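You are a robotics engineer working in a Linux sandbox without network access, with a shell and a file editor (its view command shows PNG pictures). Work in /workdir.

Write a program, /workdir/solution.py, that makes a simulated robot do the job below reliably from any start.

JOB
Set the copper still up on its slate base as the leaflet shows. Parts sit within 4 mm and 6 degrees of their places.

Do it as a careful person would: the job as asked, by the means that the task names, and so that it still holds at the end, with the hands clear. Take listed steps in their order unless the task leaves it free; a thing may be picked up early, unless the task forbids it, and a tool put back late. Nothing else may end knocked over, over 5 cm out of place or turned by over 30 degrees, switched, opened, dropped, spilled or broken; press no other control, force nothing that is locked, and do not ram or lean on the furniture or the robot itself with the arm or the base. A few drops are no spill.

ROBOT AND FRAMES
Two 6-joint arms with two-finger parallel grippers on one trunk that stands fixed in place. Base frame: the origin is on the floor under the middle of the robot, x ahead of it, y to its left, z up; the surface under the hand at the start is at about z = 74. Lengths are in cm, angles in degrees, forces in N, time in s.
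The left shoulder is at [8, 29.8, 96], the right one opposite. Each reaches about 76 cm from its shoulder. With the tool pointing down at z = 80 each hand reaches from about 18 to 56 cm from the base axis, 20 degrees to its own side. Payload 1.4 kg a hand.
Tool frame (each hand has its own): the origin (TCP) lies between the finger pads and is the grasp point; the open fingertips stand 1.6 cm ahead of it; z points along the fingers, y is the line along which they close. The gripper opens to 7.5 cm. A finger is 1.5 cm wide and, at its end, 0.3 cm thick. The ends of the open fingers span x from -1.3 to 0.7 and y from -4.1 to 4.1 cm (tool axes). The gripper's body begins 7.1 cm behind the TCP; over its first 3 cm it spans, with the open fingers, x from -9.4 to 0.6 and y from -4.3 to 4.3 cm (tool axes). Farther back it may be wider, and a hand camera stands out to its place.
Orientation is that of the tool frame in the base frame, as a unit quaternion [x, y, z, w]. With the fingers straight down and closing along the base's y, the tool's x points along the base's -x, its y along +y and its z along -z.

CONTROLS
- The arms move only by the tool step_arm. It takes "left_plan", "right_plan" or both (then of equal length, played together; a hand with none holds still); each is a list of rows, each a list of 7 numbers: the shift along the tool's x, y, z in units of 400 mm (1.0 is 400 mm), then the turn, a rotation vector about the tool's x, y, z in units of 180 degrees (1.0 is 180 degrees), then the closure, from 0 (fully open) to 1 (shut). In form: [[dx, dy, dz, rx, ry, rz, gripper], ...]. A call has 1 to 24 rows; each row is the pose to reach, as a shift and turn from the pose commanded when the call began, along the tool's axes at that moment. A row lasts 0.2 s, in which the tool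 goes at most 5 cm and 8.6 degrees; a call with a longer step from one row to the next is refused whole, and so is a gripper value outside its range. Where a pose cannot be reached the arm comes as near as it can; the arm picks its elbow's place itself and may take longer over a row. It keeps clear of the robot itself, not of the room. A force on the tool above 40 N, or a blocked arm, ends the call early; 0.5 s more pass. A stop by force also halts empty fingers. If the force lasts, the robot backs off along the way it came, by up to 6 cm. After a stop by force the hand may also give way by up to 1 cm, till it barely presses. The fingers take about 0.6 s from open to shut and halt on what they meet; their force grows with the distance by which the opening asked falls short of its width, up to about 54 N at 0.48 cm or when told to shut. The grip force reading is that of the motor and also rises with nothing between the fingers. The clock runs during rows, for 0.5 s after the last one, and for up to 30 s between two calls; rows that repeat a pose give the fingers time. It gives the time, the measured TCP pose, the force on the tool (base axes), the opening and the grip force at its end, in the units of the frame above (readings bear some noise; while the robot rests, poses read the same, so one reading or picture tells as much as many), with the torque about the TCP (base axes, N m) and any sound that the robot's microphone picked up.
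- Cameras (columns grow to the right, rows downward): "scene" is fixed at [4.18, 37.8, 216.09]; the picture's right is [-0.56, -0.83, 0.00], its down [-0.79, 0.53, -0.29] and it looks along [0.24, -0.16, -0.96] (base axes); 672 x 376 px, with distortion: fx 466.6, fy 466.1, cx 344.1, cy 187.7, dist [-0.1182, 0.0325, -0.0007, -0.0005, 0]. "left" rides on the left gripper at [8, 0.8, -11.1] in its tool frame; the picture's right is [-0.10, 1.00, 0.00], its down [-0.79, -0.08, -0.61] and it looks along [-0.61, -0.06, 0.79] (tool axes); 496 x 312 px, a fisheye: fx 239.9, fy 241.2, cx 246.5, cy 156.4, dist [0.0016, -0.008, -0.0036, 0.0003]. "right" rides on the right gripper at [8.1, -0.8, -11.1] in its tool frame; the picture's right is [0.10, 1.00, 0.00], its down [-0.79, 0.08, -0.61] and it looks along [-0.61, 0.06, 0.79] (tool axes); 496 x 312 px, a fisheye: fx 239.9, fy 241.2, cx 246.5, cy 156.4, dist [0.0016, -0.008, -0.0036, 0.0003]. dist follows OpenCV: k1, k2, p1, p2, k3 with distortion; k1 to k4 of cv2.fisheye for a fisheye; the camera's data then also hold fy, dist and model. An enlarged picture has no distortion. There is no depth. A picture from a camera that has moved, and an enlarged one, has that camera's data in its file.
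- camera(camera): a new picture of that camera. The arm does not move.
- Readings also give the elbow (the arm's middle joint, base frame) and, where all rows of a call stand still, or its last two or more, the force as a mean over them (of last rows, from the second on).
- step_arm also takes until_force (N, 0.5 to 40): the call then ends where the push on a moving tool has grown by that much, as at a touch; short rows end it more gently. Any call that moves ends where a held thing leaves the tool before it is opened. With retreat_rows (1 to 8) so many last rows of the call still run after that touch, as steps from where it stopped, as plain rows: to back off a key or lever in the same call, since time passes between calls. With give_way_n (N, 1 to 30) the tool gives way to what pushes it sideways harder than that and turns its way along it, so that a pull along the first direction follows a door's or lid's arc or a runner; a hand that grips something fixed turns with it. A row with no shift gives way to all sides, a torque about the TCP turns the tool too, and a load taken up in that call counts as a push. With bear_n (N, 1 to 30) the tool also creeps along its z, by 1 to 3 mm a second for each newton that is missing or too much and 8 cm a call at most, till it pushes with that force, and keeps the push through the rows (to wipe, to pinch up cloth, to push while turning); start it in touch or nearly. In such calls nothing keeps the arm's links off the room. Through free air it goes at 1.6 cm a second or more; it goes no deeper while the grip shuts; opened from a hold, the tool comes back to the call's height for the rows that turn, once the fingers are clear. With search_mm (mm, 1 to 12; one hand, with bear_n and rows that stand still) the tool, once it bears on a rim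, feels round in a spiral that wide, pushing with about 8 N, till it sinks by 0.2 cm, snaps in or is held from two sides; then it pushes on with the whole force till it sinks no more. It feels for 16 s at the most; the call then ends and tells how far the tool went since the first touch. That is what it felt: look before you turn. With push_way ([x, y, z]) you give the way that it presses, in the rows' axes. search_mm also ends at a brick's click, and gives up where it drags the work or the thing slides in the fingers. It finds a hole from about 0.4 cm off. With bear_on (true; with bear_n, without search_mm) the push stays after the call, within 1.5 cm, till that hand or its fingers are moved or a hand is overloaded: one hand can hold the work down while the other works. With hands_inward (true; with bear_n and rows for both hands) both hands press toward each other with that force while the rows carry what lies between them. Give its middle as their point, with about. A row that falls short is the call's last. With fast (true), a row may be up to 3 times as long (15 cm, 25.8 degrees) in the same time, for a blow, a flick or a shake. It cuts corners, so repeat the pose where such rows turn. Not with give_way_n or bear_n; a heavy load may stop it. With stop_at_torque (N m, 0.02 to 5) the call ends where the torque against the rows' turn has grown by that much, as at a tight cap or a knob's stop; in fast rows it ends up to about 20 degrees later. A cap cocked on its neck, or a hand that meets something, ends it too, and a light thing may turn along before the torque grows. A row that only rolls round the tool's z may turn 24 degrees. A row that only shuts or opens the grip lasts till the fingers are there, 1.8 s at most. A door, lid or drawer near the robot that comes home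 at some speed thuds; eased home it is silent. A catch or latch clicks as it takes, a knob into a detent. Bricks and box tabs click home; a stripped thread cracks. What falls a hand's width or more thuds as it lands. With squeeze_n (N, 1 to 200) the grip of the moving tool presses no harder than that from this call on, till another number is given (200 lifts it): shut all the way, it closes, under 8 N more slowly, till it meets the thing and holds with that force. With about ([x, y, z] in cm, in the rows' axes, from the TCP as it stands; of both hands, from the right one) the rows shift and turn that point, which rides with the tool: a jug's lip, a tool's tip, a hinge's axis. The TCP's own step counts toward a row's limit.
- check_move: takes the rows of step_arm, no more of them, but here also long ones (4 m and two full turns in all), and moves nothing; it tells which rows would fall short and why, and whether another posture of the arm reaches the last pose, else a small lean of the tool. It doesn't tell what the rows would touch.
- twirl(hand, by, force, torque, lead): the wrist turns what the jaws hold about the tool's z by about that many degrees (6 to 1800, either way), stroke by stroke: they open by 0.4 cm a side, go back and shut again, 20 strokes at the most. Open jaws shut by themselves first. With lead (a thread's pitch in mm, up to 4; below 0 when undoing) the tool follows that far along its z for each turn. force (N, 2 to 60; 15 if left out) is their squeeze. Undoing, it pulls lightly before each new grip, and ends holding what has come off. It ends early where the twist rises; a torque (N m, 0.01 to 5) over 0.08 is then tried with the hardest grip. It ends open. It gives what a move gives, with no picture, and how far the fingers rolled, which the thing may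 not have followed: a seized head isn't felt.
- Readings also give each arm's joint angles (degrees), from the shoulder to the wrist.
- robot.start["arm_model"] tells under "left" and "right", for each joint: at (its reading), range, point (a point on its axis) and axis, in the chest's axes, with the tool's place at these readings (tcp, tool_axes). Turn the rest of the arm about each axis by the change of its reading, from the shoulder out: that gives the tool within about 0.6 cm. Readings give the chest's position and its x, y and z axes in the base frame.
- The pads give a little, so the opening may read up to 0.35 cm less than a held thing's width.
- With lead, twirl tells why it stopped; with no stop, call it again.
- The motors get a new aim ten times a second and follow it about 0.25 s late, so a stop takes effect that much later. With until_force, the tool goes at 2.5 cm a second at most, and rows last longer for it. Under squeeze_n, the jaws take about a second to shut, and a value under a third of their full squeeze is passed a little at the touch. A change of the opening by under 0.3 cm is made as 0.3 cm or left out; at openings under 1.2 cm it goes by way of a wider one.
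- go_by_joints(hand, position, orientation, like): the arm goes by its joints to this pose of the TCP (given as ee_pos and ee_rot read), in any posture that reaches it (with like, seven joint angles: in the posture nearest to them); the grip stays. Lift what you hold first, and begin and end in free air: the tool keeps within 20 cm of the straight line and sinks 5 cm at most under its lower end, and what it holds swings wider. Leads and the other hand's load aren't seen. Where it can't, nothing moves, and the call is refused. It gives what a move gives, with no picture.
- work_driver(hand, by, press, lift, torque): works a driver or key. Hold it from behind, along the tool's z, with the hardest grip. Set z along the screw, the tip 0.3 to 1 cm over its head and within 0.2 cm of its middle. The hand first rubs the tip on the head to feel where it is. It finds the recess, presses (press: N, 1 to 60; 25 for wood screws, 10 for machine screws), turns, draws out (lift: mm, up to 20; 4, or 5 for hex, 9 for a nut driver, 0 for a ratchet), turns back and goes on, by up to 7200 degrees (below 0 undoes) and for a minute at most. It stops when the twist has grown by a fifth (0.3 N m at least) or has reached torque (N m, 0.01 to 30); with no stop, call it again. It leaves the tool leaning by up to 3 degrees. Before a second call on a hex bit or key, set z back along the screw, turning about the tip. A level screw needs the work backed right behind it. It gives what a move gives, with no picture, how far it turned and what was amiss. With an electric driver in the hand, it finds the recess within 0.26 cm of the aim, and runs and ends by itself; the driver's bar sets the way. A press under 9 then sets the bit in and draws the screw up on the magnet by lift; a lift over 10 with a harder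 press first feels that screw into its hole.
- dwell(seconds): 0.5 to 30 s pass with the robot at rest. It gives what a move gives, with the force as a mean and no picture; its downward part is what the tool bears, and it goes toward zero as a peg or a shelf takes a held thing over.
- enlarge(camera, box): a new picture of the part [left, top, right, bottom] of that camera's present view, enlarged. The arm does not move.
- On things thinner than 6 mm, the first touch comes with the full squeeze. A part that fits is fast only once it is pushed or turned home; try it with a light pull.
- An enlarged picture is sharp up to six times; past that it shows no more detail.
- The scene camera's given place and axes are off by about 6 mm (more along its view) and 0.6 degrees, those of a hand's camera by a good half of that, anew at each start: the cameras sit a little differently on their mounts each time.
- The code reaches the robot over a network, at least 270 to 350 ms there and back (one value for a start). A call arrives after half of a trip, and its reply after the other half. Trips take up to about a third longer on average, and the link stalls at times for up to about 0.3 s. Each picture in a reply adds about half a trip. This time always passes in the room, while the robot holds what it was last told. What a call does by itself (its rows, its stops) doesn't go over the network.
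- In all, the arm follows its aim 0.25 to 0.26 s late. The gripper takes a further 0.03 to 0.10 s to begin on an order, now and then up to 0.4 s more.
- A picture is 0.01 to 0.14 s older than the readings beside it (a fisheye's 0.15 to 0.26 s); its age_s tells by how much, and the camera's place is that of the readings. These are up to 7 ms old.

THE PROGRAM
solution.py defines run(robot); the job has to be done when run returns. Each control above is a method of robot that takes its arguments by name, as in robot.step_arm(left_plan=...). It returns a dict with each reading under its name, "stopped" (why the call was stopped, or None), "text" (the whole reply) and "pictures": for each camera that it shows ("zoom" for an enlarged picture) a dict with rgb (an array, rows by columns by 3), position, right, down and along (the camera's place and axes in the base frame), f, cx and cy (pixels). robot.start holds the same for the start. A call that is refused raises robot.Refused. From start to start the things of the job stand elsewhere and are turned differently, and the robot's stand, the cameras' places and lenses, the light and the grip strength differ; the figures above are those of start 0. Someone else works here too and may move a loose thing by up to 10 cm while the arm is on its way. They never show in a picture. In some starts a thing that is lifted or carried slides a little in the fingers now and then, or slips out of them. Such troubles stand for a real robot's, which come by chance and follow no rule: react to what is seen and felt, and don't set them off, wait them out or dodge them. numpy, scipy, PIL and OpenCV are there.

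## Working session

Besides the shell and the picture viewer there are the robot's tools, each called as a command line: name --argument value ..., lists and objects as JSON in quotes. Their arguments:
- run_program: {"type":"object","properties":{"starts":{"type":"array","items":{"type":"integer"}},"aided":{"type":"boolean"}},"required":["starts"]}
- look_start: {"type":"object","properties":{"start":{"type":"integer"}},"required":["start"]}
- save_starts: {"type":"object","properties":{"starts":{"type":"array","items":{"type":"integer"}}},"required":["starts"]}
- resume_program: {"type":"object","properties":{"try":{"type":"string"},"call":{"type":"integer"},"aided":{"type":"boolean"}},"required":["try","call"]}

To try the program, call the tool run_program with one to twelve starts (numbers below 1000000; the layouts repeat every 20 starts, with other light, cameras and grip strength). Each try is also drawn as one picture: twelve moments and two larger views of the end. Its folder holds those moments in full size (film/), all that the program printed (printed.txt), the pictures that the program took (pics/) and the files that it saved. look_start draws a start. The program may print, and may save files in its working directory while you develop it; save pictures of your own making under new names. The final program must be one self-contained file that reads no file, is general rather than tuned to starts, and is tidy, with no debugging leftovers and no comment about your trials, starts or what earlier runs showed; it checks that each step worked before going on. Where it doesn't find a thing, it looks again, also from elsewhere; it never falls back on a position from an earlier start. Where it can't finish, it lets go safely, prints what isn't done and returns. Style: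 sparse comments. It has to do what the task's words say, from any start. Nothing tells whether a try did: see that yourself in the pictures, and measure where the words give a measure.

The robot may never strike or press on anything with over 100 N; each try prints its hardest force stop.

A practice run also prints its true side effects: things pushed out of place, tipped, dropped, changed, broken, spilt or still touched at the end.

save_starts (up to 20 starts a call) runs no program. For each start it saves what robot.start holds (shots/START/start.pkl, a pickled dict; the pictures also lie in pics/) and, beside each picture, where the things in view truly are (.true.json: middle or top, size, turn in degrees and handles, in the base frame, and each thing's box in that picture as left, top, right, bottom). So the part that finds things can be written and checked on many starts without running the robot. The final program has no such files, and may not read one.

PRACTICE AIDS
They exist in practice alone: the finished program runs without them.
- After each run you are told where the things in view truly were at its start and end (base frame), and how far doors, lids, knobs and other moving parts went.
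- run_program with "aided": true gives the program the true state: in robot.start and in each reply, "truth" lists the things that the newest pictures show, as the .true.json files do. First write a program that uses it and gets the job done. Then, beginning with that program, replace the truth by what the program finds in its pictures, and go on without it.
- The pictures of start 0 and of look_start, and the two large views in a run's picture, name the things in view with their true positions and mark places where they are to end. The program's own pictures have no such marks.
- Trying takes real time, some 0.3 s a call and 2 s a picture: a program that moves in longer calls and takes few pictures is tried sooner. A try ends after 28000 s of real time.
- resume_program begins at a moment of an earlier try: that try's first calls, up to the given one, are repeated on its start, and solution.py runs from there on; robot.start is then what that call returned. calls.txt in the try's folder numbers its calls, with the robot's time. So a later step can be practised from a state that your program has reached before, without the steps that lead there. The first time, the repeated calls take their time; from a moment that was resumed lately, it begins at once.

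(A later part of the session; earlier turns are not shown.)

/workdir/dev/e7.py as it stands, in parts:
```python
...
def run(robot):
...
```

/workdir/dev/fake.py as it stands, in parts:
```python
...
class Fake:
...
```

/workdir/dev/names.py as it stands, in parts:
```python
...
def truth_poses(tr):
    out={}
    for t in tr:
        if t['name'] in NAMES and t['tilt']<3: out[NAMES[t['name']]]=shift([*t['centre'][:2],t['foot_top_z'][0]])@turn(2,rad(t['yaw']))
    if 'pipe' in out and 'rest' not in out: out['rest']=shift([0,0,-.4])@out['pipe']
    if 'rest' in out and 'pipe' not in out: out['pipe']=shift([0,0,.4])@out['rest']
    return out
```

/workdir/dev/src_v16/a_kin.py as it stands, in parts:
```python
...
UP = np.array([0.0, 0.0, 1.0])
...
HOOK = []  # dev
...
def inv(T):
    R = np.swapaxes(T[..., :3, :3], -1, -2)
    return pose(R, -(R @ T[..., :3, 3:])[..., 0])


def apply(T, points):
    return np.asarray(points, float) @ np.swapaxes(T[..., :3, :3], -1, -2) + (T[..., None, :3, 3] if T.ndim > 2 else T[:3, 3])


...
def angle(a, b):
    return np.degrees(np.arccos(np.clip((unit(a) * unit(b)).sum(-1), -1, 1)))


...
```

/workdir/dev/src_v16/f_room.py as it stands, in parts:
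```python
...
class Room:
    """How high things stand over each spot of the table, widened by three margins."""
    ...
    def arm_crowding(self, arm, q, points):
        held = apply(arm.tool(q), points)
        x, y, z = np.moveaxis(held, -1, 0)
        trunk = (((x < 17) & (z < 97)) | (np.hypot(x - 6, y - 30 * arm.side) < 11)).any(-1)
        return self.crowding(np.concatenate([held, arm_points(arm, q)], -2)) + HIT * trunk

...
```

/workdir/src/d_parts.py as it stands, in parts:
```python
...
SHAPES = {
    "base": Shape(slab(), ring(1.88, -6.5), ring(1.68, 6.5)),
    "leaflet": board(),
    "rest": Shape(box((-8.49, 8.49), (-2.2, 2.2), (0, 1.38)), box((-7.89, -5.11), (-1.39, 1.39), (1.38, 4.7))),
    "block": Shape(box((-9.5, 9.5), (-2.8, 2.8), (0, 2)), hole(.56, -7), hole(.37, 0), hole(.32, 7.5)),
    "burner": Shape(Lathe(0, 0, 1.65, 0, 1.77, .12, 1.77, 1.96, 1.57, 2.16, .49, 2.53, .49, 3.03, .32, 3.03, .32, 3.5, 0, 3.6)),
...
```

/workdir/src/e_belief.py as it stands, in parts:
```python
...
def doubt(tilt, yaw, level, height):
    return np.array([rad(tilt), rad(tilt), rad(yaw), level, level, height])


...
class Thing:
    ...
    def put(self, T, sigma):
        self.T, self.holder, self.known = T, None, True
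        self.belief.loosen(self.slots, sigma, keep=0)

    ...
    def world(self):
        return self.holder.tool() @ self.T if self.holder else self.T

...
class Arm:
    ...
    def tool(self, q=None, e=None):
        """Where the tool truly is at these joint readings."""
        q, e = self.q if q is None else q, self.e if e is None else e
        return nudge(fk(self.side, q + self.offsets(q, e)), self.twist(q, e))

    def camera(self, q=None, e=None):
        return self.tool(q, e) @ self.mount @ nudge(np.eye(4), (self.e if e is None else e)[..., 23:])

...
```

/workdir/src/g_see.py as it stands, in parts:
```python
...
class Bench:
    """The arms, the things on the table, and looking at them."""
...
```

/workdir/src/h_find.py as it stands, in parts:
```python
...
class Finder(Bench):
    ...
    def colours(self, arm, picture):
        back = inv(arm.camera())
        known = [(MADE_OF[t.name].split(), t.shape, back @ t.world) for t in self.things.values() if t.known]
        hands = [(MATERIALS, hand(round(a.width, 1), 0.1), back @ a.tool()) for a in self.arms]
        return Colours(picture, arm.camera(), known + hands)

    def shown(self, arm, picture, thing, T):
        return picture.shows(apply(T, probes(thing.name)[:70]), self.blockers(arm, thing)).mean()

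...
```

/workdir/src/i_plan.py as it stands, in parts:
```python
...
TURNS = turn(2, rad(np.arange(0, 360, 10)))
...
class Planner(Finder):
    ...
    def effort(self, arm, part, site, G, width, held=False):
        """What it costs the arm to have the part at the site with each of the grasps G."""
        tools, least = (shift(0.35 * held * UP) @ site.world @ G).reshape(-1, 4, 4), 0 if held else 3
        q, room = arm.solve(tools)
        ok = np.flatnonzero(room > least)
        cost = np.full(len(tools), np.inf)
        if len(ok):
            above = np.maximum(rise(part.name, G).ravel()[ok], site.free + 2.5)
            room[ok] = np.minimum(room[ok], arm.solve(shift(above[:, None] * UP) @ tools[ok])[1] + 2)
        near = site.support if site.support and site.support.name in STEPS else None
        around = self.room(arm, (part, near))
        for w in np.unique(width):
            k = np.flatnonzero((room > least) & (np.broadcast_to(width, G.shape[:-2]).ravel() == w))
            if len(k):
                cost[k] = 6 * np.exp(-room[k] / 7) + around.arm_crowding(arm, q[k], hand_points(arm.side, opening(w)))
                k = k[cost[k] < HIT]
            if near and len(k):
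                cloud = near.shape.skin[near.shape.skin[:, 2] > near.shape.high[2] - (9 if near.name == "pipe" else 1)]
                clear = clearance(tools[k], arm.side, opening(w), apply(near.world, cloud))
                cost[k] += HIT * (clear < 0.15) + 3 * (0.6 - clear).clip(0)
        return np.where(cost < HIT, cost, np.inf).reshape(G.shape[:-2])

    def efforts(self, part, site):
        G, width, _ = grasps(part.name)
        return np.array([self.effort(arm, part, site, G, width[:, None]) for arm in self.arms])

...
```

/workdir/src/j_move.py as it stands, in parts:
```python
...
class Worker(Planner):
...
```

```bash
cd /workdir/src; cat j_move.py k_job.py
```

```text
from i_plan import *  # dev


# ---------------------------------------------------------------- taking up and putting down

class Lost(Stopped):
    """A thing isn't where it was."""

    def __init__(self, thing):
        super().__init__(f"the {thing.name} is not where it was")
        self.thing = thing


class Blocked(Stopped):
    """A part can't be got at as things stand."""


def offset(name, T, goal):
    """How far a part is off a goal: sideways and upward at its spigots, and its lean in degrees."""
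    d = apply(inv(goal) @ T, spigots(name)) - spigots(name)
    return norm(d[:, :2], axis=1).max(), d[:, 2].max(), angle(T[:3, 2], goal[:3, 2])


class Worker(Planner):
    def below(self, site):
        """What a site rests on, from the table up."""
        things = [site.beside, site.support]
        for thing in things:
            if thing and thing.name in self.seated and self.seat(thing).support not in things:
                things.append(self.seat(thing).support)
        return [thing for thing in things[::-1] if thing]

    def watch(self, arm, part, site=None, margin=1.0):
        """Looks at a part together with the place where it is to be."""
        support = site and site.support
        middles = [part.middle, *(apply(site.world, spigots(part.name)) if site else [])]
        points = np.vstack([apply(part.world, part.shape.corners), *[ball(p, 3.5) for p in middles]])
        points = np.vstack([ball(p, margin) for p in points[::5]])
        for _ in range(2):
            seen = self.regard(arm, arm.enlarge(points), [part, support, site and site.beside], middles[-1])
            found = seen[part] or (part.holder and seen[part] is None)
            if found and seen.get(support) is not False:
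                return
        raise Lost(support if found else part)

    def take(self, arm, part, site, G, width):
        """Steers the open fingers round a thing and shuts them on it."""
        note("pick", part.name, arm.name, G)  # dev
        self.park(self.other(arm))
        arm.grip(opening(width))
        out = shift(way_out(part.world @ G) * rise(part.name, G))
        self.travel(arm, arm.solve(out @ part.world @ G)[0], settle=True)
        part.loosen(doubt(0.2, 0.5, 0.1, 0.02))
        self.watch(arm, part, site, 3.0)
        arm.learn()
        if norm(gap(arm.tool(), out @ part.world @ G)[3:]) > 0.7:
            arm.glide(out @ part.world @ G)
            self.watch(arm, part, site)
            arm.learn()
        for _ in range(4):
            arm.glide(part.world @ G)
            self.watch(arm, part, site)
            arm.learn()
            note("approach", gap(arm.tool(), part.world @ G))  # dev
            if norm(gap(arm.tool(), part.world @ G)[3:]) < 0.2:
                break
        arm.grip(min(width + 0.8, OPEN))
        arm.grip(0)
        note("closed", arm.width, width)  # dev
        if abs(arm.width + 0.1 - width) > 0.5:
            arm.grip(opening(width))
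            arm.glide(out @ arm.tool())
            raise Lost(part)
        part.pass_to(arm)
        part.loosen(np.r_[rad([2, 2, 2]), 0.1, 0.15, 0.1])
        self.seated.discard(part.name)
        self.sites.pop(part.name, None)
        arm.span = width

    def release(self, arm):
        part, G = arm.load, inv(arm.load.T)
        part.pass_to(None)
        part.loosen(doubt(0.05, 3, 0.3, 0.01) if part.name == "base" else doubt(1.5, 1.5, 0.08, 0.15))
        arm.grip(min(arm.span + 0.6, OPEN))
        arm.grip(opening(arm.span))
        arm.glide(shift(way_out(arm.tool()) * rise(part.name, G)) @ arm.tool())

    def hover(self, arm, site, spin, height, tolerance):
        """Steers the held part to this height over its site."""
        part = arm.load
        for _ in range(5):
            arm.glide(site.world @ shift(height * UP) @ spin @ inv(part.T))
            part.loosen(0.05 * SLIDE)
            self.watch(arm, part, site)
            arm.learn()
            aside, above, lean = offset(part.name, part.world, site.world @ spin)
            note("hover", height, aside, above, lean)  # dev
            if aside < tolerance and lean < 1.5 and abs(above - height) < 0.35:
                return

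    def lower(self, arm, site, spin):
        """Lets the held part down into its site, and gives up where it catches or slips off."""
        part, goal = arm.load, site.world @ spin
        seated, depth = goal @ inv(part.T), max(site.sink - 0.55, 0.1)
        while True:
            arm.glide(shift(depth * goal[:3, 2]) @ seated, 0.25)
            part.loosen(0.2 * SLIDE)
            self.watch(arm, part)
            aside, above, lean = offset(part.name, part.world, goal)
            note("lower", depth, aside, above, lean)  # dev
            if site.support and (aside > 0.5 or above > depth + 0.65):
                return False
            if above < 0.25 or depth < -0.6:
                return above < 0.25 or not site.support
            depth = max(depth - 2.5, 0.1) if depth > 0.4 and above < min(depth + 0.3, site.sink - 0.3) else depth - 0.3

    def place(self, arm, site, spin):
        part = arm.load
        note("place", part.name, arm.name, site)  # dev
        self.travel(arm, arm.solve(site.world @ shift((site.free + 2.5) * UP) @ spin @ inv(part.T))[0], settle=True)
        part.loosen(0.5 * SLIDE)
        self.watch(arm, part, site, 2.5)
        arm.learn()
        for height in np.arange(site.free + 1.0, site.sink + 0.9, -2.5):
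            self.hover(arm, site, spin, height, 0.25)
        aside = np.eye(4)
        for _ in range(4):
            self.hover(arm, site, aside @ spin, site.sink + 0.55, 0.13 if site.support else 0.5)
            if self.lower(arm, site, aside @ spin):
                break
            aside = shift(-0.1 * unit(apply(inv(site.world), part.world[:3, 3]) * [1, 1, 0]) + self.rng.normal(0, [0.04, 0.04, 0]))
            arm.glide(shift((site.sink + 0.7 - offset(part.name, part.world, site.world)[1]) * UP) @ arm.tool())
            self.jostled(site)
        else:
            raise Stopped(f"the {part.name} would not go in")
        self.sites[part.name] = site
        self.release(arm)
        self.jostled(site)
        self.watch(arm, part, site)

    def jostled(self, site):
        for thing in self.below(site):
            thing.loosen(doubt(0.1, 0.2, 0.01 if thing.name == "base" else 0.04, 0.005))

    def choose(self, part, onward):
        """The cheapest way to take up a part, given each grasp's onward cost: cost, arm, grasp and its width."""
        G, width, _ = grasps(part.name)
        cost = self.efforts(part, self.origin(part)) + onward
        k, kind, around = np.unravel_index(cost.argmin(), cost.shape)
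        return cost.min(), self.arms[k], G[kind, around], width[kind]

    def origin(self, part):
        site = self.sites.get(part.name)
        if site and site.support:
            return Site(site.support, inv(site.support.world) @ part.world, site.sink, site.free)
        return Site(None, part.world)

    def transfer(self, part, goals):
        """Brings a part to one of the goals, or to a station on the way."""
        value, options = self.plan(part, goals)
        if not part.holder:
            here = self.origin(part)
            cost, arm, G, width = self.choose(part, value)
            note("plan", part.name, cost)  # dev
            if not np.isfinite(cost):
                raise Blocked(f"no grasp will do for the {part.name}")
            self.take(arm, part, here, G, width)
            arm.glide(shift((here.free + 3) * UP) @ arm.tool())
            self.watch(arm, part)
        arm = part.holder
        spins = TURNS[:1] if part.name == "pipe" else TURNS
        askew = ASKEW * (np.arange(len(spins)) % 12 > 0) * ("tripod" in part.name)
        cost = np.array([self.effort(arm, part, site, spins @ inv(part.T), arm.span, True) + onward + askew for site, onward in options])
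        if not np.isfinite(cost.min()):
            raise Stopped(f"there is nowhere to put the {part.name}")
        k, spin = np.unravel_index(cost.argmin(), cost.shape)
        self.place(arm, options[k][0], spins[spin])
        return options[k][0] in goals
from j_move import *  # dev


# ---------------------------------------------------------------- the job

class Builder(Worker):
    def inspect(self, thing):
        """Looks at a thing from up to three sides. Tells whether it is where it is believed to be."""
        for elevation in (35, 55, 20):
            arm = min(self.arms, key=lambda a: norm(thing.middle[:2] - [6, 30 * a.side]) + 25 * bool(a.load))
            try:
                self.park(self.other(arm))
                self.travel(arm, self.vantage(arm, thing.middle, 20 + 1.5 * thing.shape.radius, elevation))
            except Stopped:
                continue
            picture = arm.enlarge(ball(thing.middle, thing.shape.radius + 7))
            if self.regard(arm, picture, [thing], thing.middle)[thing]:
                return True
        return False

    def sits(self, part):
        seat = self.seat(part).world
        aside, above, lean = offset(part.name, part.world, seat)
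        note("placed", part.name, aside, above, lean)  # dev
        return part.known and not part.holder and aside < 0.4 and abs(above) < 0.32 and lean < 5

    def refind(self, thing):
        """Finds a thing anew, and with it whatever it carried."""
        gone = [t for t in self.things.values() if t is thing or (t.name in self.seated and thing in self.below(self.seat(t)))]
        for t in gone:
            t.known = False
            self.seated.discard(t.name)
            self.sites.pop(t.name, None)
        self.unsteady |= {t.name for t in gone} & set(STEPS)
        for arm in self.arms:
            self.withdraw(arm)
            if not arm.load:
                arm.grip(OPEN)
        self.explore(gone, thing.middle * [1, 1, 0] + TABLE * UP)

    def recover(self, trouble):
        """Gets the hands clear and the belief right after a step has failed."""
        note("trouble", str(trouble))  # dev
        lost = getattr(trouble, "thing", None)
        for arm in self.arms:
            part = arm.load
            if part:
                arm.grip(0)
            if part and part.name == "base":
                self.release(arm)
            elif part and arm.width < min(0.5, arm.span - 0.6):
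                note("dropped", part.name)  # dev
                part.pass_to(None)
                lost, seat = part, self.seat(part)
                if seat.support.name in self.seated | {"base"} and offset(part.name, part.world, seat.world)[0] < 1:
                    part.put(seat.world, doubt(3, 60, 0.2, 0.2))
                    self.sites[part.name] = seat
            self.withdraw(arm)
        if lost and lost.holder:
            self.relock(lost.holder)
        elif lost and not ((lost.name in self.sites or lost.name not in STEPS) and self.inspect(lost)):
            self.refind(lost)
        elif lost and lost.name in self.seated and not self.sits(lost):
            self.seated.discard(lost.name)

    def bring(self, part, goals):
        for _ in range(3):
            if self.transfer(part, goals):
                return

    def make_way(self, part):
        """Moves the loose part that is most in the way of taking this one to its seat."""
        seat, G = self.seat(part), grasps(part.name)[0]
        others = [t for t in self.things.values() if self.loose(t) and t is not part and t.name != "pipe"]
        near = sorted(others, key=lambda t: min(norm(t.middle - part.middle), norm(t.middle - seat.world[:3, 3])))
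        for self.ignored in [[t] for t in near[:5]] + [near[:k] for k in (2, 3, 5)]:
            if np.isfinite(self.choose(part, self.plan(part, [seat])[0])[0]):
                blockers, self.ignored = self.ignored, []
                for blocker in blockers:
                    note("blocker", blocker.name)  # dev
                    self.bring(blocker, self.stations(blocker, [part.middle, seat.world[:3, 3]]))
                return True
        self.ignored = []
        return False

    def draw_near(self):
        """Slides the base toward the robot by one of its rings, if a tower would stand at the end of the arms' reach."""
        base = self.things["base"]
        slack = self.slack(base.T)
        note("slack", slack)  # dev
        if slack > 20:
            return
        G, width, own = grasps("base")
        here, room, best = self.origin(base), self.room(None, (base,)), (slack + 2, None)
        for heading in rad([180, 160, 200, 140, 220]):
            for length in np.arange(1.5, 10, 1.5):
                T = shift([length * np.cos(heading), length * np.sin(heading), 0]) @ base.T
                if room.crowding(apply(shift(2.4 * UP) @ T, base.shape.skin) * [1, 1, 0] + (TABLE + 2.4) * UP) > 1:
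                    break
                slack = self.slack(T)
                best = max(best, (min(slack, 26) - 0.6 * length, T), key=lambda b: b[0])
                if slack > 26:
                    break
        if best[1] is None:
            return
        cost, arm, G, width = self.choose(base, self.efforts(base, Site(None, best[1])) + own[:, None])
        if not np.isfinite(cost):
            return
        self.take(arm, base, here, G, width)
        way, command = best[1][:3, 3] - here.world[:3, 3], arm.tool(arm.aimed)
        for _ in range(3):
            left = (best[1][:3, 3] - base.world[:3, 3]) @ unit(way)
            note("pull", left)  # dev
            if left < 0.7:
                break
            command = shift(left * unit(way)) @ command
            arm.glide(command)
            base.loosen(np.r_[rad([3, 3, 3]), 0.4, 0.4, 0.4])
            self.watch(arm, base)
        arm.glide(arm.tool())
        self.release(arm)
        base.put(shift(base.T[:3, 3] * [1, 1, 0] + TABLE * UP) @ turn(2, np.arctan2(base.T[1, 0], base.T[0, 0])), doubt(0.1, 4, 0.7, 0.03))
        self.watch(arm, base)

    def step(self, part):
        """One go at seating a part."""
        for arm in self.arms:
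            if arm.load and arm.load is not part:
                self.bring(arm.load, self.stations(arm.load))
        seat = self.seat(part)
        if not (part.name in self.sites and self.sits(part)):
            self.transfer(part, [seat])
        if self.sites.get(part.name) and self.sits(part):
            if not seat.beside:
                T = inv(seat.world) @ part.world
                self.belief.tie(part, seat.support, seat.T @ turn(2, np.arctan2(T[1, 0], T[0, 0])), doubt(0.3, 90, 0.1, 0.03))
            self.seated.add(part.name)

    def build(self):
        for arm in self.arms:
            self.park(arm)
            for _ in range(3):
                if self.gauge(arm):
                    break
                self.travel(arm, self.vantage(arm, np.array([45, 35 * arm.side, TABLE]), 35, 60))
        self.explore(self.things.values())
        tries = dict.fromkeys(STEPS, 0)
        while len(self.seated) < len(STEPS):
            part = self.things[next(name for name in STEPS if name not in self.seated)]
            tries[part.name] += 1
            if tries[part.name] > 9:
                raise Stopped(f"the {part.name} would not be seated")
            missing = [t for t in self.things.values() if not t.known and (t.name in STEPS or t.name == "base")]
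            if missing:
                raise Stopped("not found: " + ", ".join(t.name for t in missing))
            try:
                try:
                    if not self.seated and not part.holder:
                        self.draw_near()
                    self.step(part)
                except Blocked:
                    if not self.make_way(part):
                        tries[part.name] += 3
                        self.inspect(part)
            except Stopped as trouble:
                self.recover(trouble)

    def finish(self):
        """Puts down whatever is held and takes the hands away."""
        for arm in self.arms:
            for action in (lambda: arm.load and self.bring(arm.load, self.stations(arm.load) + self.spots(arm.load, 6)),
                           lambda: self.withdraw(arm), lambda: self.park(arm)):
                try:
                    action()
                except Stopped as trouble:
                    print(f"{arm.name} arm: {trouble}")


def run(robot):
    builder = Builder(robot)
    try:
        builder.build()
    except Stopped as trouble:
        print(f"Stopped: {trouble}")
    builder.finish()
    left = [name for name in STEPS if name not in builder.seated]
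    print("Not in place: " + ", ".join(left) if left else "The still is set up.")
```

```bash
cd /workdir/dev; cat rec.py ops.py names.py fake.py pl.py; cat col.py fd3.py
```

```text
from ops import *  # dev
import pickle,time,traceback
if 'HOOK' not in globals():
    HOOK=[]
    def note(*a): [h(*a) for h in HOOK]
class Rec:
    """logs all that passes"""
    def __init__(s,robot):
        s.r=robot; s.start=robot.start; s.Refused=robot.Refused; s.f=open('log.pkl','wb'); s.txt=open('log.txt','w'); s.n=0; s.np=0; s.t=0; s.truth=robot.start.get('truth'); HOOK[:]=[s.note]; s.line=''
        s.put('start',{k:v for k,v in robot.start.items()}); record_ops(s.put)
    def put(s,*a): pickle.dump(a,s.f); s.f.flush()
    def say(s,x): s.txt.write(x+'\n'); s.txt.flush()
    def step_arm(s,**k):
        r=s.r.step_arm(**k); s.n+=1; s.t=r.get('t',0); s.put('step',s.n,k,{a:b for a,b in r.items() if a not in('pictures','text','truth')})
        if r['stopped']: s.say(f"  STOP call {s.n}: {r['stopped']} | {r['text'][:80]!r}")
        if 'sound' in r.get('text','').lower() or 'heard' in r.get('text','').lower(): s.say('  SOUND '+' '.join(l for l in r['text'].split('\n') if 'sound' in l.lower() or 'heard' in l.lower())[:100])
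        return r
    def enlarge(s,**k):
        r=s.r.enlarge(**k); s.n+=1; s.np+=1; z=dict(r['pictures']['zoom']); s.truth=r.get('truth')
        z['rgb']=cv2.imencode('.jpg',z['rgb'][...,::-1],[1,97,cv2.IMWRITE_JPEG_SAMPLING_FACTOR,cv2.IMWRITE_JPEG_SAMPLING_FACTOR_444])[1]; s.put('pic',s.np,k,z,s.truth); return r
    def note(s,k,*a):
        f=lambda v:' '.join(f'{x:.2f}' for x in np.ravel(v))
        if k=='see': s.line+=f' {a[0][:6]}:{a[2]*100:.0f}'+(f'({a[1]*100:.0f})' if a[1]!=a[2] else '')
        elif k=='looked':
            b,arm=a; s.put('state',s.np,dict(arm=arm.name,q=arm.q,e=arm.e,width=arm.width,cam=arm.camera(),tool=arm.tool(),tools={x.name:(x.tool(),x.width) for x in b.arms},things={n:t.world for n,t in b.things.items() if t.known},line=s.line))
            s.say(f'   p{s.np} c{s.n}{s.line}'); s.line=''
        elif k=='pick': s.say(f'PICK {a[0]} {a[1]} tilt {angle(a[2][:3,2],-UP):.0f} t={s.t:.0f} c{s.n} cpu {time.process_time():.0f}')
        elif k=='place': s.say(f'PLACE {a[0]} {a[1]} on {a[2].support and a[2].support.name} t={s.t:.0f} c{s.n}')
        elif k=='trouble': s.say(f'TROUBLE {a[0]} t={s.t:.0f} c{s.n}')
        elif k=='approach': s.say('     appr '+f(a[0][3:]))
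        else: s.say('     '+k+' '+' '.join(x if isinstance(x,str) else str(int(x)) if isinstance(x,(bool,np.bool_)) else f(x) for x in a))
from names import *  # dev
def record_ops(put):
    """logs the belief's operations, so that the filter can be run again offline"""
    depth=[0]
    def wrap(cls,name,enc,after=False):
        f=getattr(cls,name); f=getattr(f,'orig',f)
        def g(s,*a,**k):
            top=not depth[0]; depth[0]+=1
            if top and not after: put('op',name,*enc(s,*a,**k))
            try: return f(s,*a,**k)
            finally:
                depth[0]-=1
                if top and after: put('op',name,*enc(s,*a,**k))
        g.orig=f; setattr(cls,name,g)
    wrap(Thing,'put',lambda s,T,sg:(s.name,T,sg)); wrap(Thing,'loosen',lambda s,sg:(s.name,sg)); wrap(Thing,'pass_to',lambda s,a:(s.name,a and a.name))
    wrap(Bench,'see',lambda s,a,p,t,*r,**k:(a.name,t.name,r,k)); wrap(Bench,'regard',lambda s,a,p,m,*f:(a.name,[t.name for t in m if t],*f)); wrap(Bench,'gauge',lambda s,a:(a.name,),True)
    wrap(Belief,'tie',lambda s,a,b,T,sg:(a.name,b.name,T,sg))
    wrap(Bench,'accept',lambda s,a,t,m:(a.name,t.name,m.__dict__)); wrap(Bench,'relock',lambda s,a:(a.name,),True)
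import sys; sys.path.insert(0,'/workdir/src')  # dev
from k_job import *  # dev
NAMES={'leaflet':'leaflet','slate base':'base','pipe rest':'rest','parts block':'block','spirit burner':'burner','blue bottle':'bottle','bottle funnel':'funnel','low tripod':'low tripod','tall tripod':'tall tripod','copper pot':'pot','cooling bucket':'bucket','steam plate':'steam plate','cooling coil':'coil','copper column':'column','lavender basket':'basket','copper dome':'dome','swan-neck pipe':'pipe','dial thermometer':'thermometer'}
def truth_poses(tr):
    out={}
    for t in tr:
        if t['name'] in NAMES and t['tilt']<3: out[NAMES[t['name']]]=shift([*t['centre'][:2],t['foot_top_z'][0]])@turn(2,rad(t['yaw']))
    if 'pipe' in out and 'rest' not in out: out['rest']=shift([0,0,-.4])@out['pipe']
    if 'rest' in out and 'pipe' not in out: out['pipe']=shift([0,0,.4])@out['rest']
    return out
# kinematic stand-in for the robot: no pictures
from names import *
import pickle
class Fake:
    Refused=ValueError
    def __init__(s,k):
        s.start=pickle.load(open(f'/workdir/shots/{k}/start.pkl','rb')); s.r={k:v for k,v in s.start.items() if k!='pictures'}; s.t=0; s.n=0; s.np=0
        s.T={h:pose(Rotation.from_quat(s.r[h+'_ee_rot']).as_matrix(),s.r[h+'_ee_pos']) for h in SIDE}
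        s.mount={h:inv(s.T[h])@camera_pose(s.start['pictures'][h]) for h in SIDE}
        import json,glob
        tr={}
        for f in glob.glob(f'/workdir/shots/{k}/pics/*.true.json'):
            j=json.load(open(f)); j=j if isinstance(j,list) else j['things']
            for t in j: tr[t['name']]=t
        s.start['truth']=list(tr.values())
    def step_arm(s,**k):
        for h in SIDE:
            if h+'_plan' not in k: continue
            rows=np.array(k[h+'_plan']); assert 1<=len(rows)<=24
            P=nudge(np.eye(4),np.hstack([rows[:,3:6]*np.pi,rows[:,:3]*40])); d=gap(np.concatenate([[np.eye(4)],P[:-1]]),P)
            assert norm(d[:,3:],axis=1).max()<5 and norm(d[:,:3],axis=1).max()<rad(8.6),d
            q,sl=ik(SIDE[h],s.T[h]@P); assert (sl>0).all() and (q>Q_LO-.01).all() and (q<Q_HI+.01).all(),(np.degrees(q),sl)
            s.T[h]=s.T[h]@P[-1]; s.r[h+'_ee_pos']=s.T[h][:3,3]; s.r[h+'_ee_rot']=Rotation.from_matrix(s.T[h][:3,:3]).as_quat(); s.r[h+'_width']=7.5*(1-rows[-1,6]); s.t+=.2*len(rows)+.8; s.n+=1
        return dict(s.r,stopped=None)
    def enlarge(s,camera,box):
        C=s.T[camera]@s.mount[camera]; s.np+=1
        return dict(pictures=dict(zoom=dict(rgb=np.zeros((496,496,3),'u1'),position=C[:3,3],right=C[:3,0],down=C[:3,1],along=C[:3,2],f=400,cx=248,cy=248)),truth=s.start['truth'])
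from fake import *
import time
np.set_printoptions(precision=1,suppress=True,linewidth=200)
def setup(k,cls=Planner):
    r=Fake(k); b=cls(r)
    for n,T in truth_poses(r.start['truth']).items(): b.things[n].put(T,doubt(.1,.5,.03,.02))
    for a in b.arms: a.q=a.solve(shift([27,50*a.side,105])@aim(.8*a.side,.35))[0]
    return b
if __name__=='__main__':
  print({n:len(grasps(n)[0]) for n in STEPS}); print(' '*22,' '.join(f'{n[:8]:8}' for n in STEPS))
  for k in [int(a) for a in sys.argv[1:]] or range(20):
    b=setup(k); out=[]; t0=time.time()
    for n in STEPS:
        p=b.things[n]; s=b.seat(p)
        B=b.efforts(p,s).min(2)+grasps(n)[2]
        if not p.known: out.append('?')
        else:
            A=b.efforts(p,Site(None,p.T)).min(2); C=A+B; i,j=np.unravel_index(C.argmin(),C.shape); G=grasps(n)[0][j,0]
            if np.isfinite(C.min()): out.append(f"{'LR'[i]}{np.degrees(np.arctan2(G[0,2],-G[2,2])) if n!='pipe' else angle(G[:3,2],-UP):.0f}:{C.min():.0f}")
            else: out.append('['+''.join(h for h,c in zip('lr',A.min(1)) if c<99)+'>'+''.join(h for h,c in zip('lr',B.min(1)) if c<99)+']')
        p.put(s.world,np.zeros(6))
    T=b.things['base'].T; print(f'{k:2} {T[0,3]:3.0f} {T[1,3]:3.0f} {np.degrees(np.arctan2(T[1,0],T[0,0])):4.0f} {time.time()-t0:4.1f}s',' '.join(f'{o:8}' for o in out))
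from replay import *
from names import *
RUNS=['14.1','14.2','14.7','14.9','16.20','16.23','16.24','16.25','16.30','16.33','16.36','16.38']
def tiles(n,upto=18):
    P={}
    for e in stream(n):
        if e[0]=='pic':
            if e[1]>upto: return
            z=dict(e[3]); z['rgb']=cv2.imdecode(z['rgb'],1)[...,::-1]; pic=Picture(z); tr=e[4]
        if e[0]=='state' and e[1]>1 and e[1]!=10: yield e[1],pic,e[2],tr
def tints(pic,cam):
    L=np.log(cv2.GaussianBlur(pic.rgb,(0,0),1.5)+6); F=np.dstack([L[...,0]-L[...,1],L[...,2]-L[...,1],L[...,1]])
    u=np.mgrid[4:496:8,4:496:8].reshape(2,-1).T; D=np.column_stack([(u-pic.centre)/pic.f,np.ones(len(u))])@cam[:3,:3].T
    X=cam[:3,3]+D*((TABLE-cam[2,3])/np.minimum(D[:,2],-1e-3))[:,None]
    ok=(X[:,0]>24)&(X[:,0]<66)&(abs(X[:,1])<55); f=F[u[:,1],u[:,0]][ok]
    f=f[f[:,2]>np.percentile(f[:,2],80)-.6]
    return F-np.median(f,0),u[ok],X[ok]
if __name__=='__main__':
  S={}
  for n in RUNS:
    for k,pic,s,tr in tiles(n):
        F,u,X=tints(pic,s['cam']); back=inv(s['cam']); items={m:(SHAPES[m],back@T) for m,T in s['things'].items()}; H=[(hand(7.5,.3),back@T) for T,w in s['tools'].values()]
        for m,(sh,T) in items.items():
            P=apply(T,sh.skin[::max(1,len(sh.skin)//150)]*[.85,.85,1]); ok=pic.shows(P,H+[v for o,v in items.items() if o!=m and not(m=='pipe' and o=='rest')])
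            if ok.mean()>.5: S.setdefault(m,[]).append(sample(F,pic.project(P[ok])))
        ok=pic.shows(apply(back,X),H+list(items.values())); S.setdefault('table',[]).append(F[u[ok,1],u[ok,0]])
  for m,v in S.items():
    a=np.vstack(v); md=np.array([np.median(x,0) for x in v])
    print(m.ljust(12),len(v),*[np.percentile(a[:,i],[15,50,85]) for i in range(3)],'| medians',*[np.percentile(md[:,i],[3,97]) for i in range(3)])
  print([np.percentile(a[:,i],[1,3,97,99]) for i in range(3)] if m=='table' else [np.percentile(np.vstack(S['table'])[:,i],[1,3,97,99]) for i in range(3)])
from col import *
rows=[r for r in pickle.load(open('/tmp/fd1.pkl','rb')) if r[3]!='time']
mer=lambda r:r[7]+.4*r[8]-float(sys.argv[1])*r[9]
for m in ('low tripod','tall tripod'): print(m,[(n,round(max(R,key=mer)[4])) for n in RUNS for R in [[r for r in rows if r[0]==n and r[2]==m and 0<=r[3]<1.5]] if R])
for m in list(STEPS)+['rest','block']:
    out=[]; own=[]
    for key in sorted({r[:2] for r in rows}):
        R=[r for r in rows if r[:2]==key and r[5]==m and r[6]<4 and r[10]>.85 and r[2] not in('base','leaflet') and {r[2],m}!={'pipe','rest'}]
        a=[r for r in R if r[2]==m and r[3]<1.5]; b=[r for r in R if r[2]!=m]
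        if a: own.append(max(map(mer,a)))
        if b: out.append((max(map(mer,a),default=0)-max(map(mer,b)),max(map(mer,b)),max(b,key=mer)[2],key))
    out=sorted(o for o in out if o[1]>.62)
    print(m.ljust(12),'own',*[f'{x*100:.0f}' for x in np.percentile(own,[0,10,50])],len(own),'|',*[f'{o[0]*100:.0f}/{o[1]*100:.0f}{o[2][:4]}' for o in out[:12]])
```

```bash
cd /workdir/dev; cat replay.py refilter.py sv.py lg.py; ls ../runs | tail -30; ls ../shots; du -sh ../runs; df -h /workdir | tail -1
```

```text
# replays a logged run through a program (same calls assumed)
from lg import *
import os,time
def stream(n):
    f=open(rundir(n)+'/log.pkl','rb')
    while True:
        try: yield pickle.load(f)
        except EOFError: return
class End(BaseException): pass
class Replay:
    Refused=ValueError
    def __init__(s,n):
        s.d=rundir(n); s.L=[e for e in stream(n) if e[0] in('start','step','pic')]; s.start=s.L[0][1]; s.i=0; s.png=sorted(glob.glob(s.d+'/pics/*zoom.png'),key=lambda f:int(os.path.basename(f).split('_')[0]))
    def nxt(s,k):
        s.i+=1
        if s.i>=len(s.L) or s.L[s.i][0]!=k: raise End(s.i)
        return s.L[s.i]
    def step_arm(s,**k): return s.nxt('step')[3]
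    def enlarge(s,**k):
        e=s.nxt('pic'); z=dict(e[3]); z['rgb']=cv2.imread(s.png[e[1]-1])[...,::-1] if e[1]<=len(s.png) else cv2.imdecode(z['rgb'],1)[...,::-1]
        return dict(pictures=dict(zoom=z),truth=e[4])
if __name__=='__main__':
    import importlib; m=importlib.import_module(sys.argv[1])
    for n in sys.argv[2:]:
        r=Replay(n); d=f'/tmp/rp{n}'; os.makedirs(d,exist_ok=True); os.chdir(d)
        try: m.run(r)
        except End as e: print('end',e,len(r.L))
# runs the filter again over a logged run, with the present code
from replay import *
from names import *
import g_see
def refilter(n,out=None,hook=None,stop=None):
    L=stream(n); st=next(L)[1]; cur={}
    class R: start=st; enlarge=staticmethod(lambda **k:dict(pictures=dict(zoom=cur['z'])))
    b=Worker(R); A={a.name:a for a in b.arms}; f=open(out,'wb') if out else None; line=[]; HOOK[:]=[lambda k,*a:line.append((k,*a))]; S={}; old=[]
    for e in L:
        if e[0]=='step':
            for h in A:
                if h+'_plan' in e[2]: A[h].read(e[3])
        elif e[0]=='pic':
            if stop and e[1]>stop: break
            z=dict(e[3]); z['rgb']=cv2.imdecode(z['rgb'],1)[...,::-1]; cur.update(z=z,np=e[1],truth=e[4]); a=A[e[2]['camera']]; pic=a.enlarge(np.zeros((1,3))); line.clear()
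            if f: pickle.dump(('pic',e[1],0,0,e[4]),f)
        elif e[0]=='op':
            if e[1]=='gauge': b.gauge(A[e[2]])
            elif e[1]=='see' and n.startswith('14.') and cur['np']>18: old.append(b.things[e[3]])
            elif e[1]=='see': b.see(A[e[2]],pic,b.things[e[3]],*e[4],**e[5])
            elif e[1]=='regard': b.regard(A[e[2]],pic,[b.things[m] for m in e[3]],*e[4:])
            elif e[1]=='accept': b.accept(A[e[2]],b.things[e[3]],Match(**e[4]))
            elif e[1]=='relock': b.relock(A[e[2]])
            elif e[1]=='tie': b.belief.tie(b.things[e[2]],b.things[e[3]],*e[4:])
            elif e[1]=='pass_to': b.things[e[2]].pass_to(A.get(e[3]))
            else: getattr(b.things[e[2]],e[1])(*e[3:])
        elif e[0]=='state':
            if old: b.regard(a,pic,old[-2:],old[-1].T[:3,3] if not old[-1].holder else old[-1].world[:3,3]-UP); old.clear()
            for l in line:
                if l[0]=='see': S.setdefault(l[1],[]).append(l[3])
            if hook: hook(b,a,pic,cur,line)
            if not f: continue
            pickle.dump(('state',e[1],dict(arm=a.name,width=a.width,cam=a.camera(),tool=a.tool(),things={k:t.world for k,t in b.things.items() if t.known})),f)
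    if f: f.close()
    return b,S
def job(a):
    n,code=a; exec(code); return refilter(n,f'/tmp/rf{n}.pkl')[1]
def many(runs,code='',verbose=False):
    from multiprocessing import Pool; import an3
    with Pool(2) as p: S=p.map(job,[(n,code) for n in runs],1)
    an3.report([f'/tmp/rf{n}.pkl' for n in runs],verbose); print(' '.join(f"{k[:6]}:{np.median([x for s in S for x in s.get(k,[])])*100:.0f}" for k in SHAPES if any(k in s for s in S)))
if __name__=='__main__': many(sys.argv[1].split(','),sys.argv[2] if len(sys.argv)>2 else '',True)
# sv.py run cols zoom pic[:thing] ... : pictures with the logged belief drawn in
from replay import *
from names import *
from vis import draw
def views(n,want,f=None):
    P={}; S={}
    for e in stream(n):
        if e[0]=='pic' and e[1] in want: P[e[1]]=e
        if e[0]=='state' and e[1] in want: S[e[1]]=e[2]
    if os.environ.get('RF'):
        import an3
        for e in an3.load(f'/tmp/rf{n}.pkl'):
            if e[0]=='state' and e[1] in want: S[e[1]].update(e[2]); S[e[1]]['tools'][e[2]['arm']]=(e[2]['tool'],e[2]['width'])
    return P,S
def getpic(e):
    z=dict(e[3]); z['rgb']=cv2.imdecode(z['rgb'],1)[...,::-1]; return Picture(z)
if __name__=='__main__':
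    n,cols,W=sys.argv[1],int(sys.argv[2]),int(sys.argv[3]); A=[a.split(':') for a in sys.argv[4:]]; P,S=views(n,[int(a[0]) for a in A]); ims=[]
    for a in A:
        k=int(a[0]); pic=getpic(P[k]); s=S.get(k); z=1
        if s:
            back=inv(s['cam']); items={m:(SHAPES[m],back@T) for m,T in s['things'].items()}
            if len(a)>1 and a[1]!='raw':
                u=pic.project(apply(items[a[1]][1],SHAPES[a[1]].corners)); c=(u.min(0)+u.max(0))/2; r=(u.max(0)-u.min(0)).max()*.58; z=W/2/r
        else: items={}
        im=cv2.resize(pic.rgb.astype('u1'),None,fx=z,fy=z,interpolation=cv2.INTER_CUBIC)
        if a[-1]!='raw':
            for m,it in items.items():
                if apply(it[1],it[0].middle)[2]>3: draw(pic,[it],z,[v for o,v in items.items() if o!=m]+[(hand(round(w,1),.1),back@T) for T,w in s['tools'].values()],im=im,col=(0,255,0),step=7)
        im=cv2.getRectSubPix(im,(W,W),tuple(c*z)) if z!=1 else cv2.resize(im,(W,W),interpolation=cv2.INTER_AREA)
        ims.append(im[::-1,::-1])
    show(ims,cols,[':'.join(a) for a in A])
import pickle,glob,sys
sys.path.insert(0,'/workdir/dev')
from sheet import sheet
import cv2,numpy as np
def rundir(n):
    a=str(n).split('.'); return glob.glob(f'/workdir/runs/{int(a[0]):03d}_start'+(a[1] if len(a)>1 else '*'))[0]
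def log(n): return pickle.load(open(rundir(n)+'/log.pkl','rb'))
def pics(n): return [e for e in log(n) if e[0]=='pic']
def show(ims,cols=3,labels=None,name='a',w=None): cv2.imwrite(f'/workdir/dev/{name}.png',sheet([np.ascontiguousarray(i[...,::-1]) for i in ims],cols,w=w,labels=labels))
if __name__=='__main__':
    P=pics(sys.argv[1]); ix=[int(a) for a in sys.argv[3:]] or range(len(P))
    show([P[i][3]['rgb'] for i in ix],int(sys.argv[2]),[f'{i} {P[i][2]}' for i in ix])
006_start21
007_start0
008_start0
009_start0
010_start0
011_start6
012_start0
012_start21
012_start42
013_start0
013_start1
013_start10
013_start12
013_start2
013_start9
014_start1
014_start2
014_start7
014_start9
015_start0
015_start21
015_start42
016_start20
016_start23
016_start24
016_start25
016_start30
016_start33
016_start36
016_start38
0
1
10
11
12
13
14
15
16
17
18
19
2
3
4
5
6
7
8
9
1.3G	../runs
/dev/vda        252G  2.9G   79G   4% /
```

```bash
cd /workdir/dev; cat > fk8.py <<'E'
# dry run with perception patched to the truth
from fake import *
import time
def dry(k):
    r=Fake(k); TR=truth_poses(r.start['truth']); out=[]
    HOOK[:]=[lambda k,*a: out.append(f'{k} '+' '.join(x if isinstance(x,str) else f'{x:.1f}' for x in a if isinstance(x,(str,float)))) if k in('slack','blocker','trouble','pull') else None]
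    def identify(s,arm,pic,things,close):
        s.colours(arm,pic)
        for t in things:
            if not t.known and t.name in TR and s.shown(arm,pic,t,inv(arm.camera())@TR[t.name])>.8: t.put(TR[t.name],doubt(.1,.5,.03,.02))
    Finder.identify=identify; Bench.see=lambda s,a,p,t,keen=True:True; Bench.gauge=lambda s,a:True
    g=Arm.grip
    def grip(s,w,squeeze=25.):
        g(s,w,squeeze)
        if w==0: s.width=cur[0]-.1
    tk=Worker.take; cur=[0]
    def take(s,arm,part,site,G,w): cur[0]=w; out.append(part.name[:5]+arm.name[0].upper()); tk(s,arm,part,site,G,w)
    Arm.grip=grip; Worker.take=take
    t=time.time()
    try: run(r)
    finally: Arm.grip=g; Worker.take=tk; print(k,set(SHAPES)-set(TR),f'{time.time()-t:.0f}s',r.n,r.np,f'{r.t:.0f}',' '.join(out),flush=True)
for k in sys.argv[1:]: dry(int(k))
E
(timeout 560 python3 fk8.py 0 8 12 > /tmp/o1 2>&1 &) ; timeout 560 python3 fk8.py 6 15 17 2>&1 | tail -30; cat /tmp/o1 | tail -30
```

```text
Stopped: the low tripod would not be seated
Not in place: low tripod, tall tripod, pot, bucket, steam plate, coil, column, basket, dome, pipe, thermometer
6 {'leaflet'} 7s 211 126 579 slack 14.4 baseR pull 1.5 pull -0.0 burneR bottlR funneR low tL low tL low tL low tL low tL low tL low tL low tL low tL
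The still is set up.
15 {'leaflet'} 7s 273 152 781 slack 10.3 baseL pull 3.0 pull -0.0 burneL bottlR funneR low tL tall R potL buckeR steamL coilR columL baskeL domeL pipeL thermL
Stopped: the thermometer would not be seated
Not in place: thermometer
17 {'leaflet'} 10s 240 142 701 slack 68.1 burneL bottlR funneR low tL tall L potL buckeL steamL coilL columL baskeL domeL pipeL
The still is set up.
0 {'leaflet'} 8s 281 165 809 slack 64.2 burneL bottlL funneL low tL tall R tall R potL buckeL steamL coilL columL baskeL domeL pipeL pipeL thermR
The still is set up.
8 {'leaflet'} 8s 267 152 766 slack -23.9 baseR pull 7.5 pull 0.0 burneR bottlR funneR low tL tall R potR buckeR steamL coilR columL baskeL domeL pipeL thermL
Stopped: the burner would not be seated
Not in place: burner, bottle, funnel, low tripod, tall tripod, pot, bucket, steam plate, coil, column, basket, dome, pipe, thermometer
12 {'leaflet'} 8s 39 25 108 slack 68.0 burneL trouble no clear way slack 68.0 burneL trouble no clear way slack 68.0 burneL trouble no clear way slack 68.0 burneL trouble no clear way slack 68.0 burneL trouble no clear way slack 68.0 burneL trouble no clear way slack 68.0 burneL trouble no clear way slack 68.0 burneL trouble no clear way slack 68.0 burneL trouble no clear way
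```

```bash
cd /workdir/dev; cat > /tmp/d1.py <<'E'
import sys; sys.path.insert(0,'/workdir/dev'); sys.argv=sys.argv[:1]
from fk8 import *
np.set_printoptions(precision=1,suppress=True,linewidth=200)
pl=Worker.place
def place(s,arm,site,spin):
    part=arm.load
    if 'tripod' in part.name:
        seat=s.seat(part)
        print(part.name,arm.name,'site',site.support and site.support.name,site.world[:3,3],'spin',np.degrees(np.arctan2(spin[1,0],spin[0,0])),'tilt',angle(inv(part.T)[:3,2],-UP))
        print(s.effort(arm,part,seat,TURNS@inv(part.T),arm.span,True))
        print(s.efforts(part,seat).min((1,2)))
    pl(s,arm,site,spin)
Worker.place=place
rt=Room.route
def route(s,arm,goal,points,rng):
    try: return rt(s,arm,goal,points,rng)
    except Stopped:
        print('noway',s.arm_crowding(arm,np.array([arm.aimed,goal]),points),arm.tool(goal)[:3,3],arm.tool()[:3,3]); raise
Room.route=route
dry(6); dry(12)
E
python3 /tmp/d1.py 2>&1 | cut -c1-220 | head -60
```

```text
low tripod left site None [39.4 12.2 74. ] spin -120.00000000000001 tilt 35.000000000000014
[inf inf inf inf inf inf inf inf inf inf inf inf inf inf inf inf inf inf inf inf inf inf inf inf inf inf inf inf inf inf inf inf inf inf inf inf]
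[inf 0.8]
low tripod left site None [46.8 -0.1 74. ] spin -120.00000000000001 tilt 35.0
[inf inf inf inf inf inf inf inf inf inf inf inf inf inf inf inf inf inf inf inf inf inf inf inf inf inf inf inf inf inf inf inf inf inf inf inf]
[inf 0.8]
low tripod left site None [28.4  7.1 74. ] spin 119.99999999999999 tilt 35.00000000000002
[inf inf inf inf inf inf inf inf inf inf inf inf inf inf inf inf inf inf inf inf inf inf inf inf inf inf inf inf inf inf inf inf inf inf inf inf]
[inf 0.8]
low tripod left site None [50.6  2.9 74. ] spin 119.99999999999999 tilt 35.000000000000014
[inf inf inf inf inf inf inf inf inf inf inf inf inf inf inf inf inf inf inf inf inf inf inf inf inf inf inf inf inf inf inf inf inf inf inf inf]
[inf 0.8]
low tripod left site None [39.7 10.9 74. ] spin 119.99999999999999 tilt 34.99999999999996
[inf inf inf inf inf inf inf inf inf inf inf inf inf inf inf inf inf inf inf inf inf inf inf inf inf inf inf inf inf inf inf inf inf inf inf inf]
[inf 0.8]
low tripod left site None [49.5  3.5 74. ] spin 119.99999999999999 tilt 34.999999999999964
[inf inf inf inf inf inf inf inf inf inf inf inf inf inf inf inf inf inf inf inf inf inf inf inf inf inf inf inf inf inf inf inf inf inf inf inf]
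[inf 0.8]
low tripod left site None [28.4 13.5 74. ] spin 119.99999999999999 tilt 34.999999999999964
[inf inf inf inf inf inf inf inf inf inf inf inf inf inf inf inf inf inf inf inf inf inf inf inf inf inf inf inf inf inf inf inf inf inf inf inf]
[inf 0.8]
low tripod left site None [43.5  8.9 74. ] spin -120.00000000000001 tilt 34.999999999999986
[inf inf inf inf inf inf inf inf inf inf inf inf inf inf inf inf inf inf inf inf inf inf inf inf inf inf inf inf inf inf inf inf inf inf inf inf]
[inf 0.8]
low tripod left site None [49.7  0.8 74. ] spin -120.00000000000001 tilt 34.99999999999998
[inf inf inf inf inf inf inf inf inf inf inf inf inf inf inf inf inf inf inf inf inf inf inf inf inf inf inf inf inf inf inf inf inf inf inf inf]
[inf 0.8]
Stopped: the low tripod would not be seated
Not in place: low tripod, tall tripod, pot, bucket, steam plate, coil, column, basket, dome, pipe, thermometer
6 {'leaflet'} 6s 211 126 579 slack 14.4 baseR pull 1.5 pull -0.0 burneR bottlR funneR low tL low tL low tL low tL low tL low tL low tL low tL low tL
noway [0.  0.1] [24.4 22.  81.6] [ 22.9  35.  100.6]
noway [0.  0.1] [24.4 22.  81.6] [ 22.9  35.  100.6]
noway [0.  0.1] [24.4 22.  81.6] [ 22.9  35.  100.6]
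noway [0.  0.1] [24.4 22.  81.6] [ 22.9  35.  100.6]
noway [0.  0.1] [24.4 22.  81.6] [ 22.9  35.  100.6]
noway [0.  0.1] [24.4 22.  81.6] [ 22.9  35.  100.6]
noway [0.  0.1] [24.4 22.  81.6] [ 22.9  35.  100.6]
noway [0.  0.1] [24.4 22.  81.6] [ 22.9  35.  100.6]
noway [0.  0.1] [24.4 22.  81.6] [ 22.9  35.  100.6]
Stopped: the burner would not be seated
Not in place: burner, bottle, funnel, low tripod, tall tripod, pot, bucket, steam plate, coil, column, basket, dome, pipe, thermometer
12 {'leaflet'} 7s 39 25 108 slack 68.0 burneL trouble no clear way slack 68.0 burneL trouble no clear way slack 68.0 burneL trouble no clear way slack 68.0 burneL trouble no clear way slack 68.0 burneL trouble no clear w
```

```bash
cd /workdir/dev; sed -i 's/around = self.room(arm, (part, near))/around = self.room(None, (part, near))/' ../src/i_plan.py; cat > /tmp/d1.py <<'E'
import sys; sys.path.insert(0,'/workdir/dev'); sys.argv=sys.argv[:1]
from fk8 import *
np.set_printoptions(precision=1,suppress=True,linewidth=200)
rt=Room.route
def route(s,arm,goal,points,rng):
    try: return rt(s,arm,goal,points,rng)
    except Stopped:
        print(np.degrees([arm.aimed,goal]))
        Q=np.linspace(arm.aimed,goal,15); print(s.arm_crowding(arm,Q,points)); print(arm.tool(Q)[:,:3,3].T); H=apply(arm.tool(Q),points); print(H[...,0].min(1),np.hypot(H[...,0]-6,H[...,1]-30).min(1)); raise SystemExit
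Room.route=route
dry(12)
E
python3 /tmp/d1.py 2>&1 | cut -c1-220 | head -60
```

```text
[[ 22.1 -18.  112.9  80.3   4.5  42.8]
 [-10.5  -1.9 147.4  36.  -30.  -92.9]]
[  0.  100.  100.  100.  100.  100.  100.  100.    0.    0.    0.    0.    0.    0.    0.1]
[[ 22.9  23.2  23.4  23.6  23.8  24.   24.2  24.4  24.6  24.8  24.9  25.   24.9  24.8  24.4]
 [ 35.   34.2  33.5  32.8  32.1  31.5  30.8  30.   29.2  28.3  27.2  26.1  24.8  23.5  22. ]
 [100.6  99.3  97.9  96.5  95.1  93.7  92.2  90.7  89.3  87.8  86.4  85.1  83.8  82.6  81.6]]
[16.2 14.7 13.5 12.8 12.5 12.7 13.2 14.  15.2 16.8 18.8 20.1 20.1 20.1 18.2] [11.3  9.4  7.8  6.8  6.8  7.1  8.1  9.8 11.7 13.8 14.3 14.2 14.3 14.4 14.6]
12 {'leaflet'} 2s 30 25 95 slack 68.0 burneL
```

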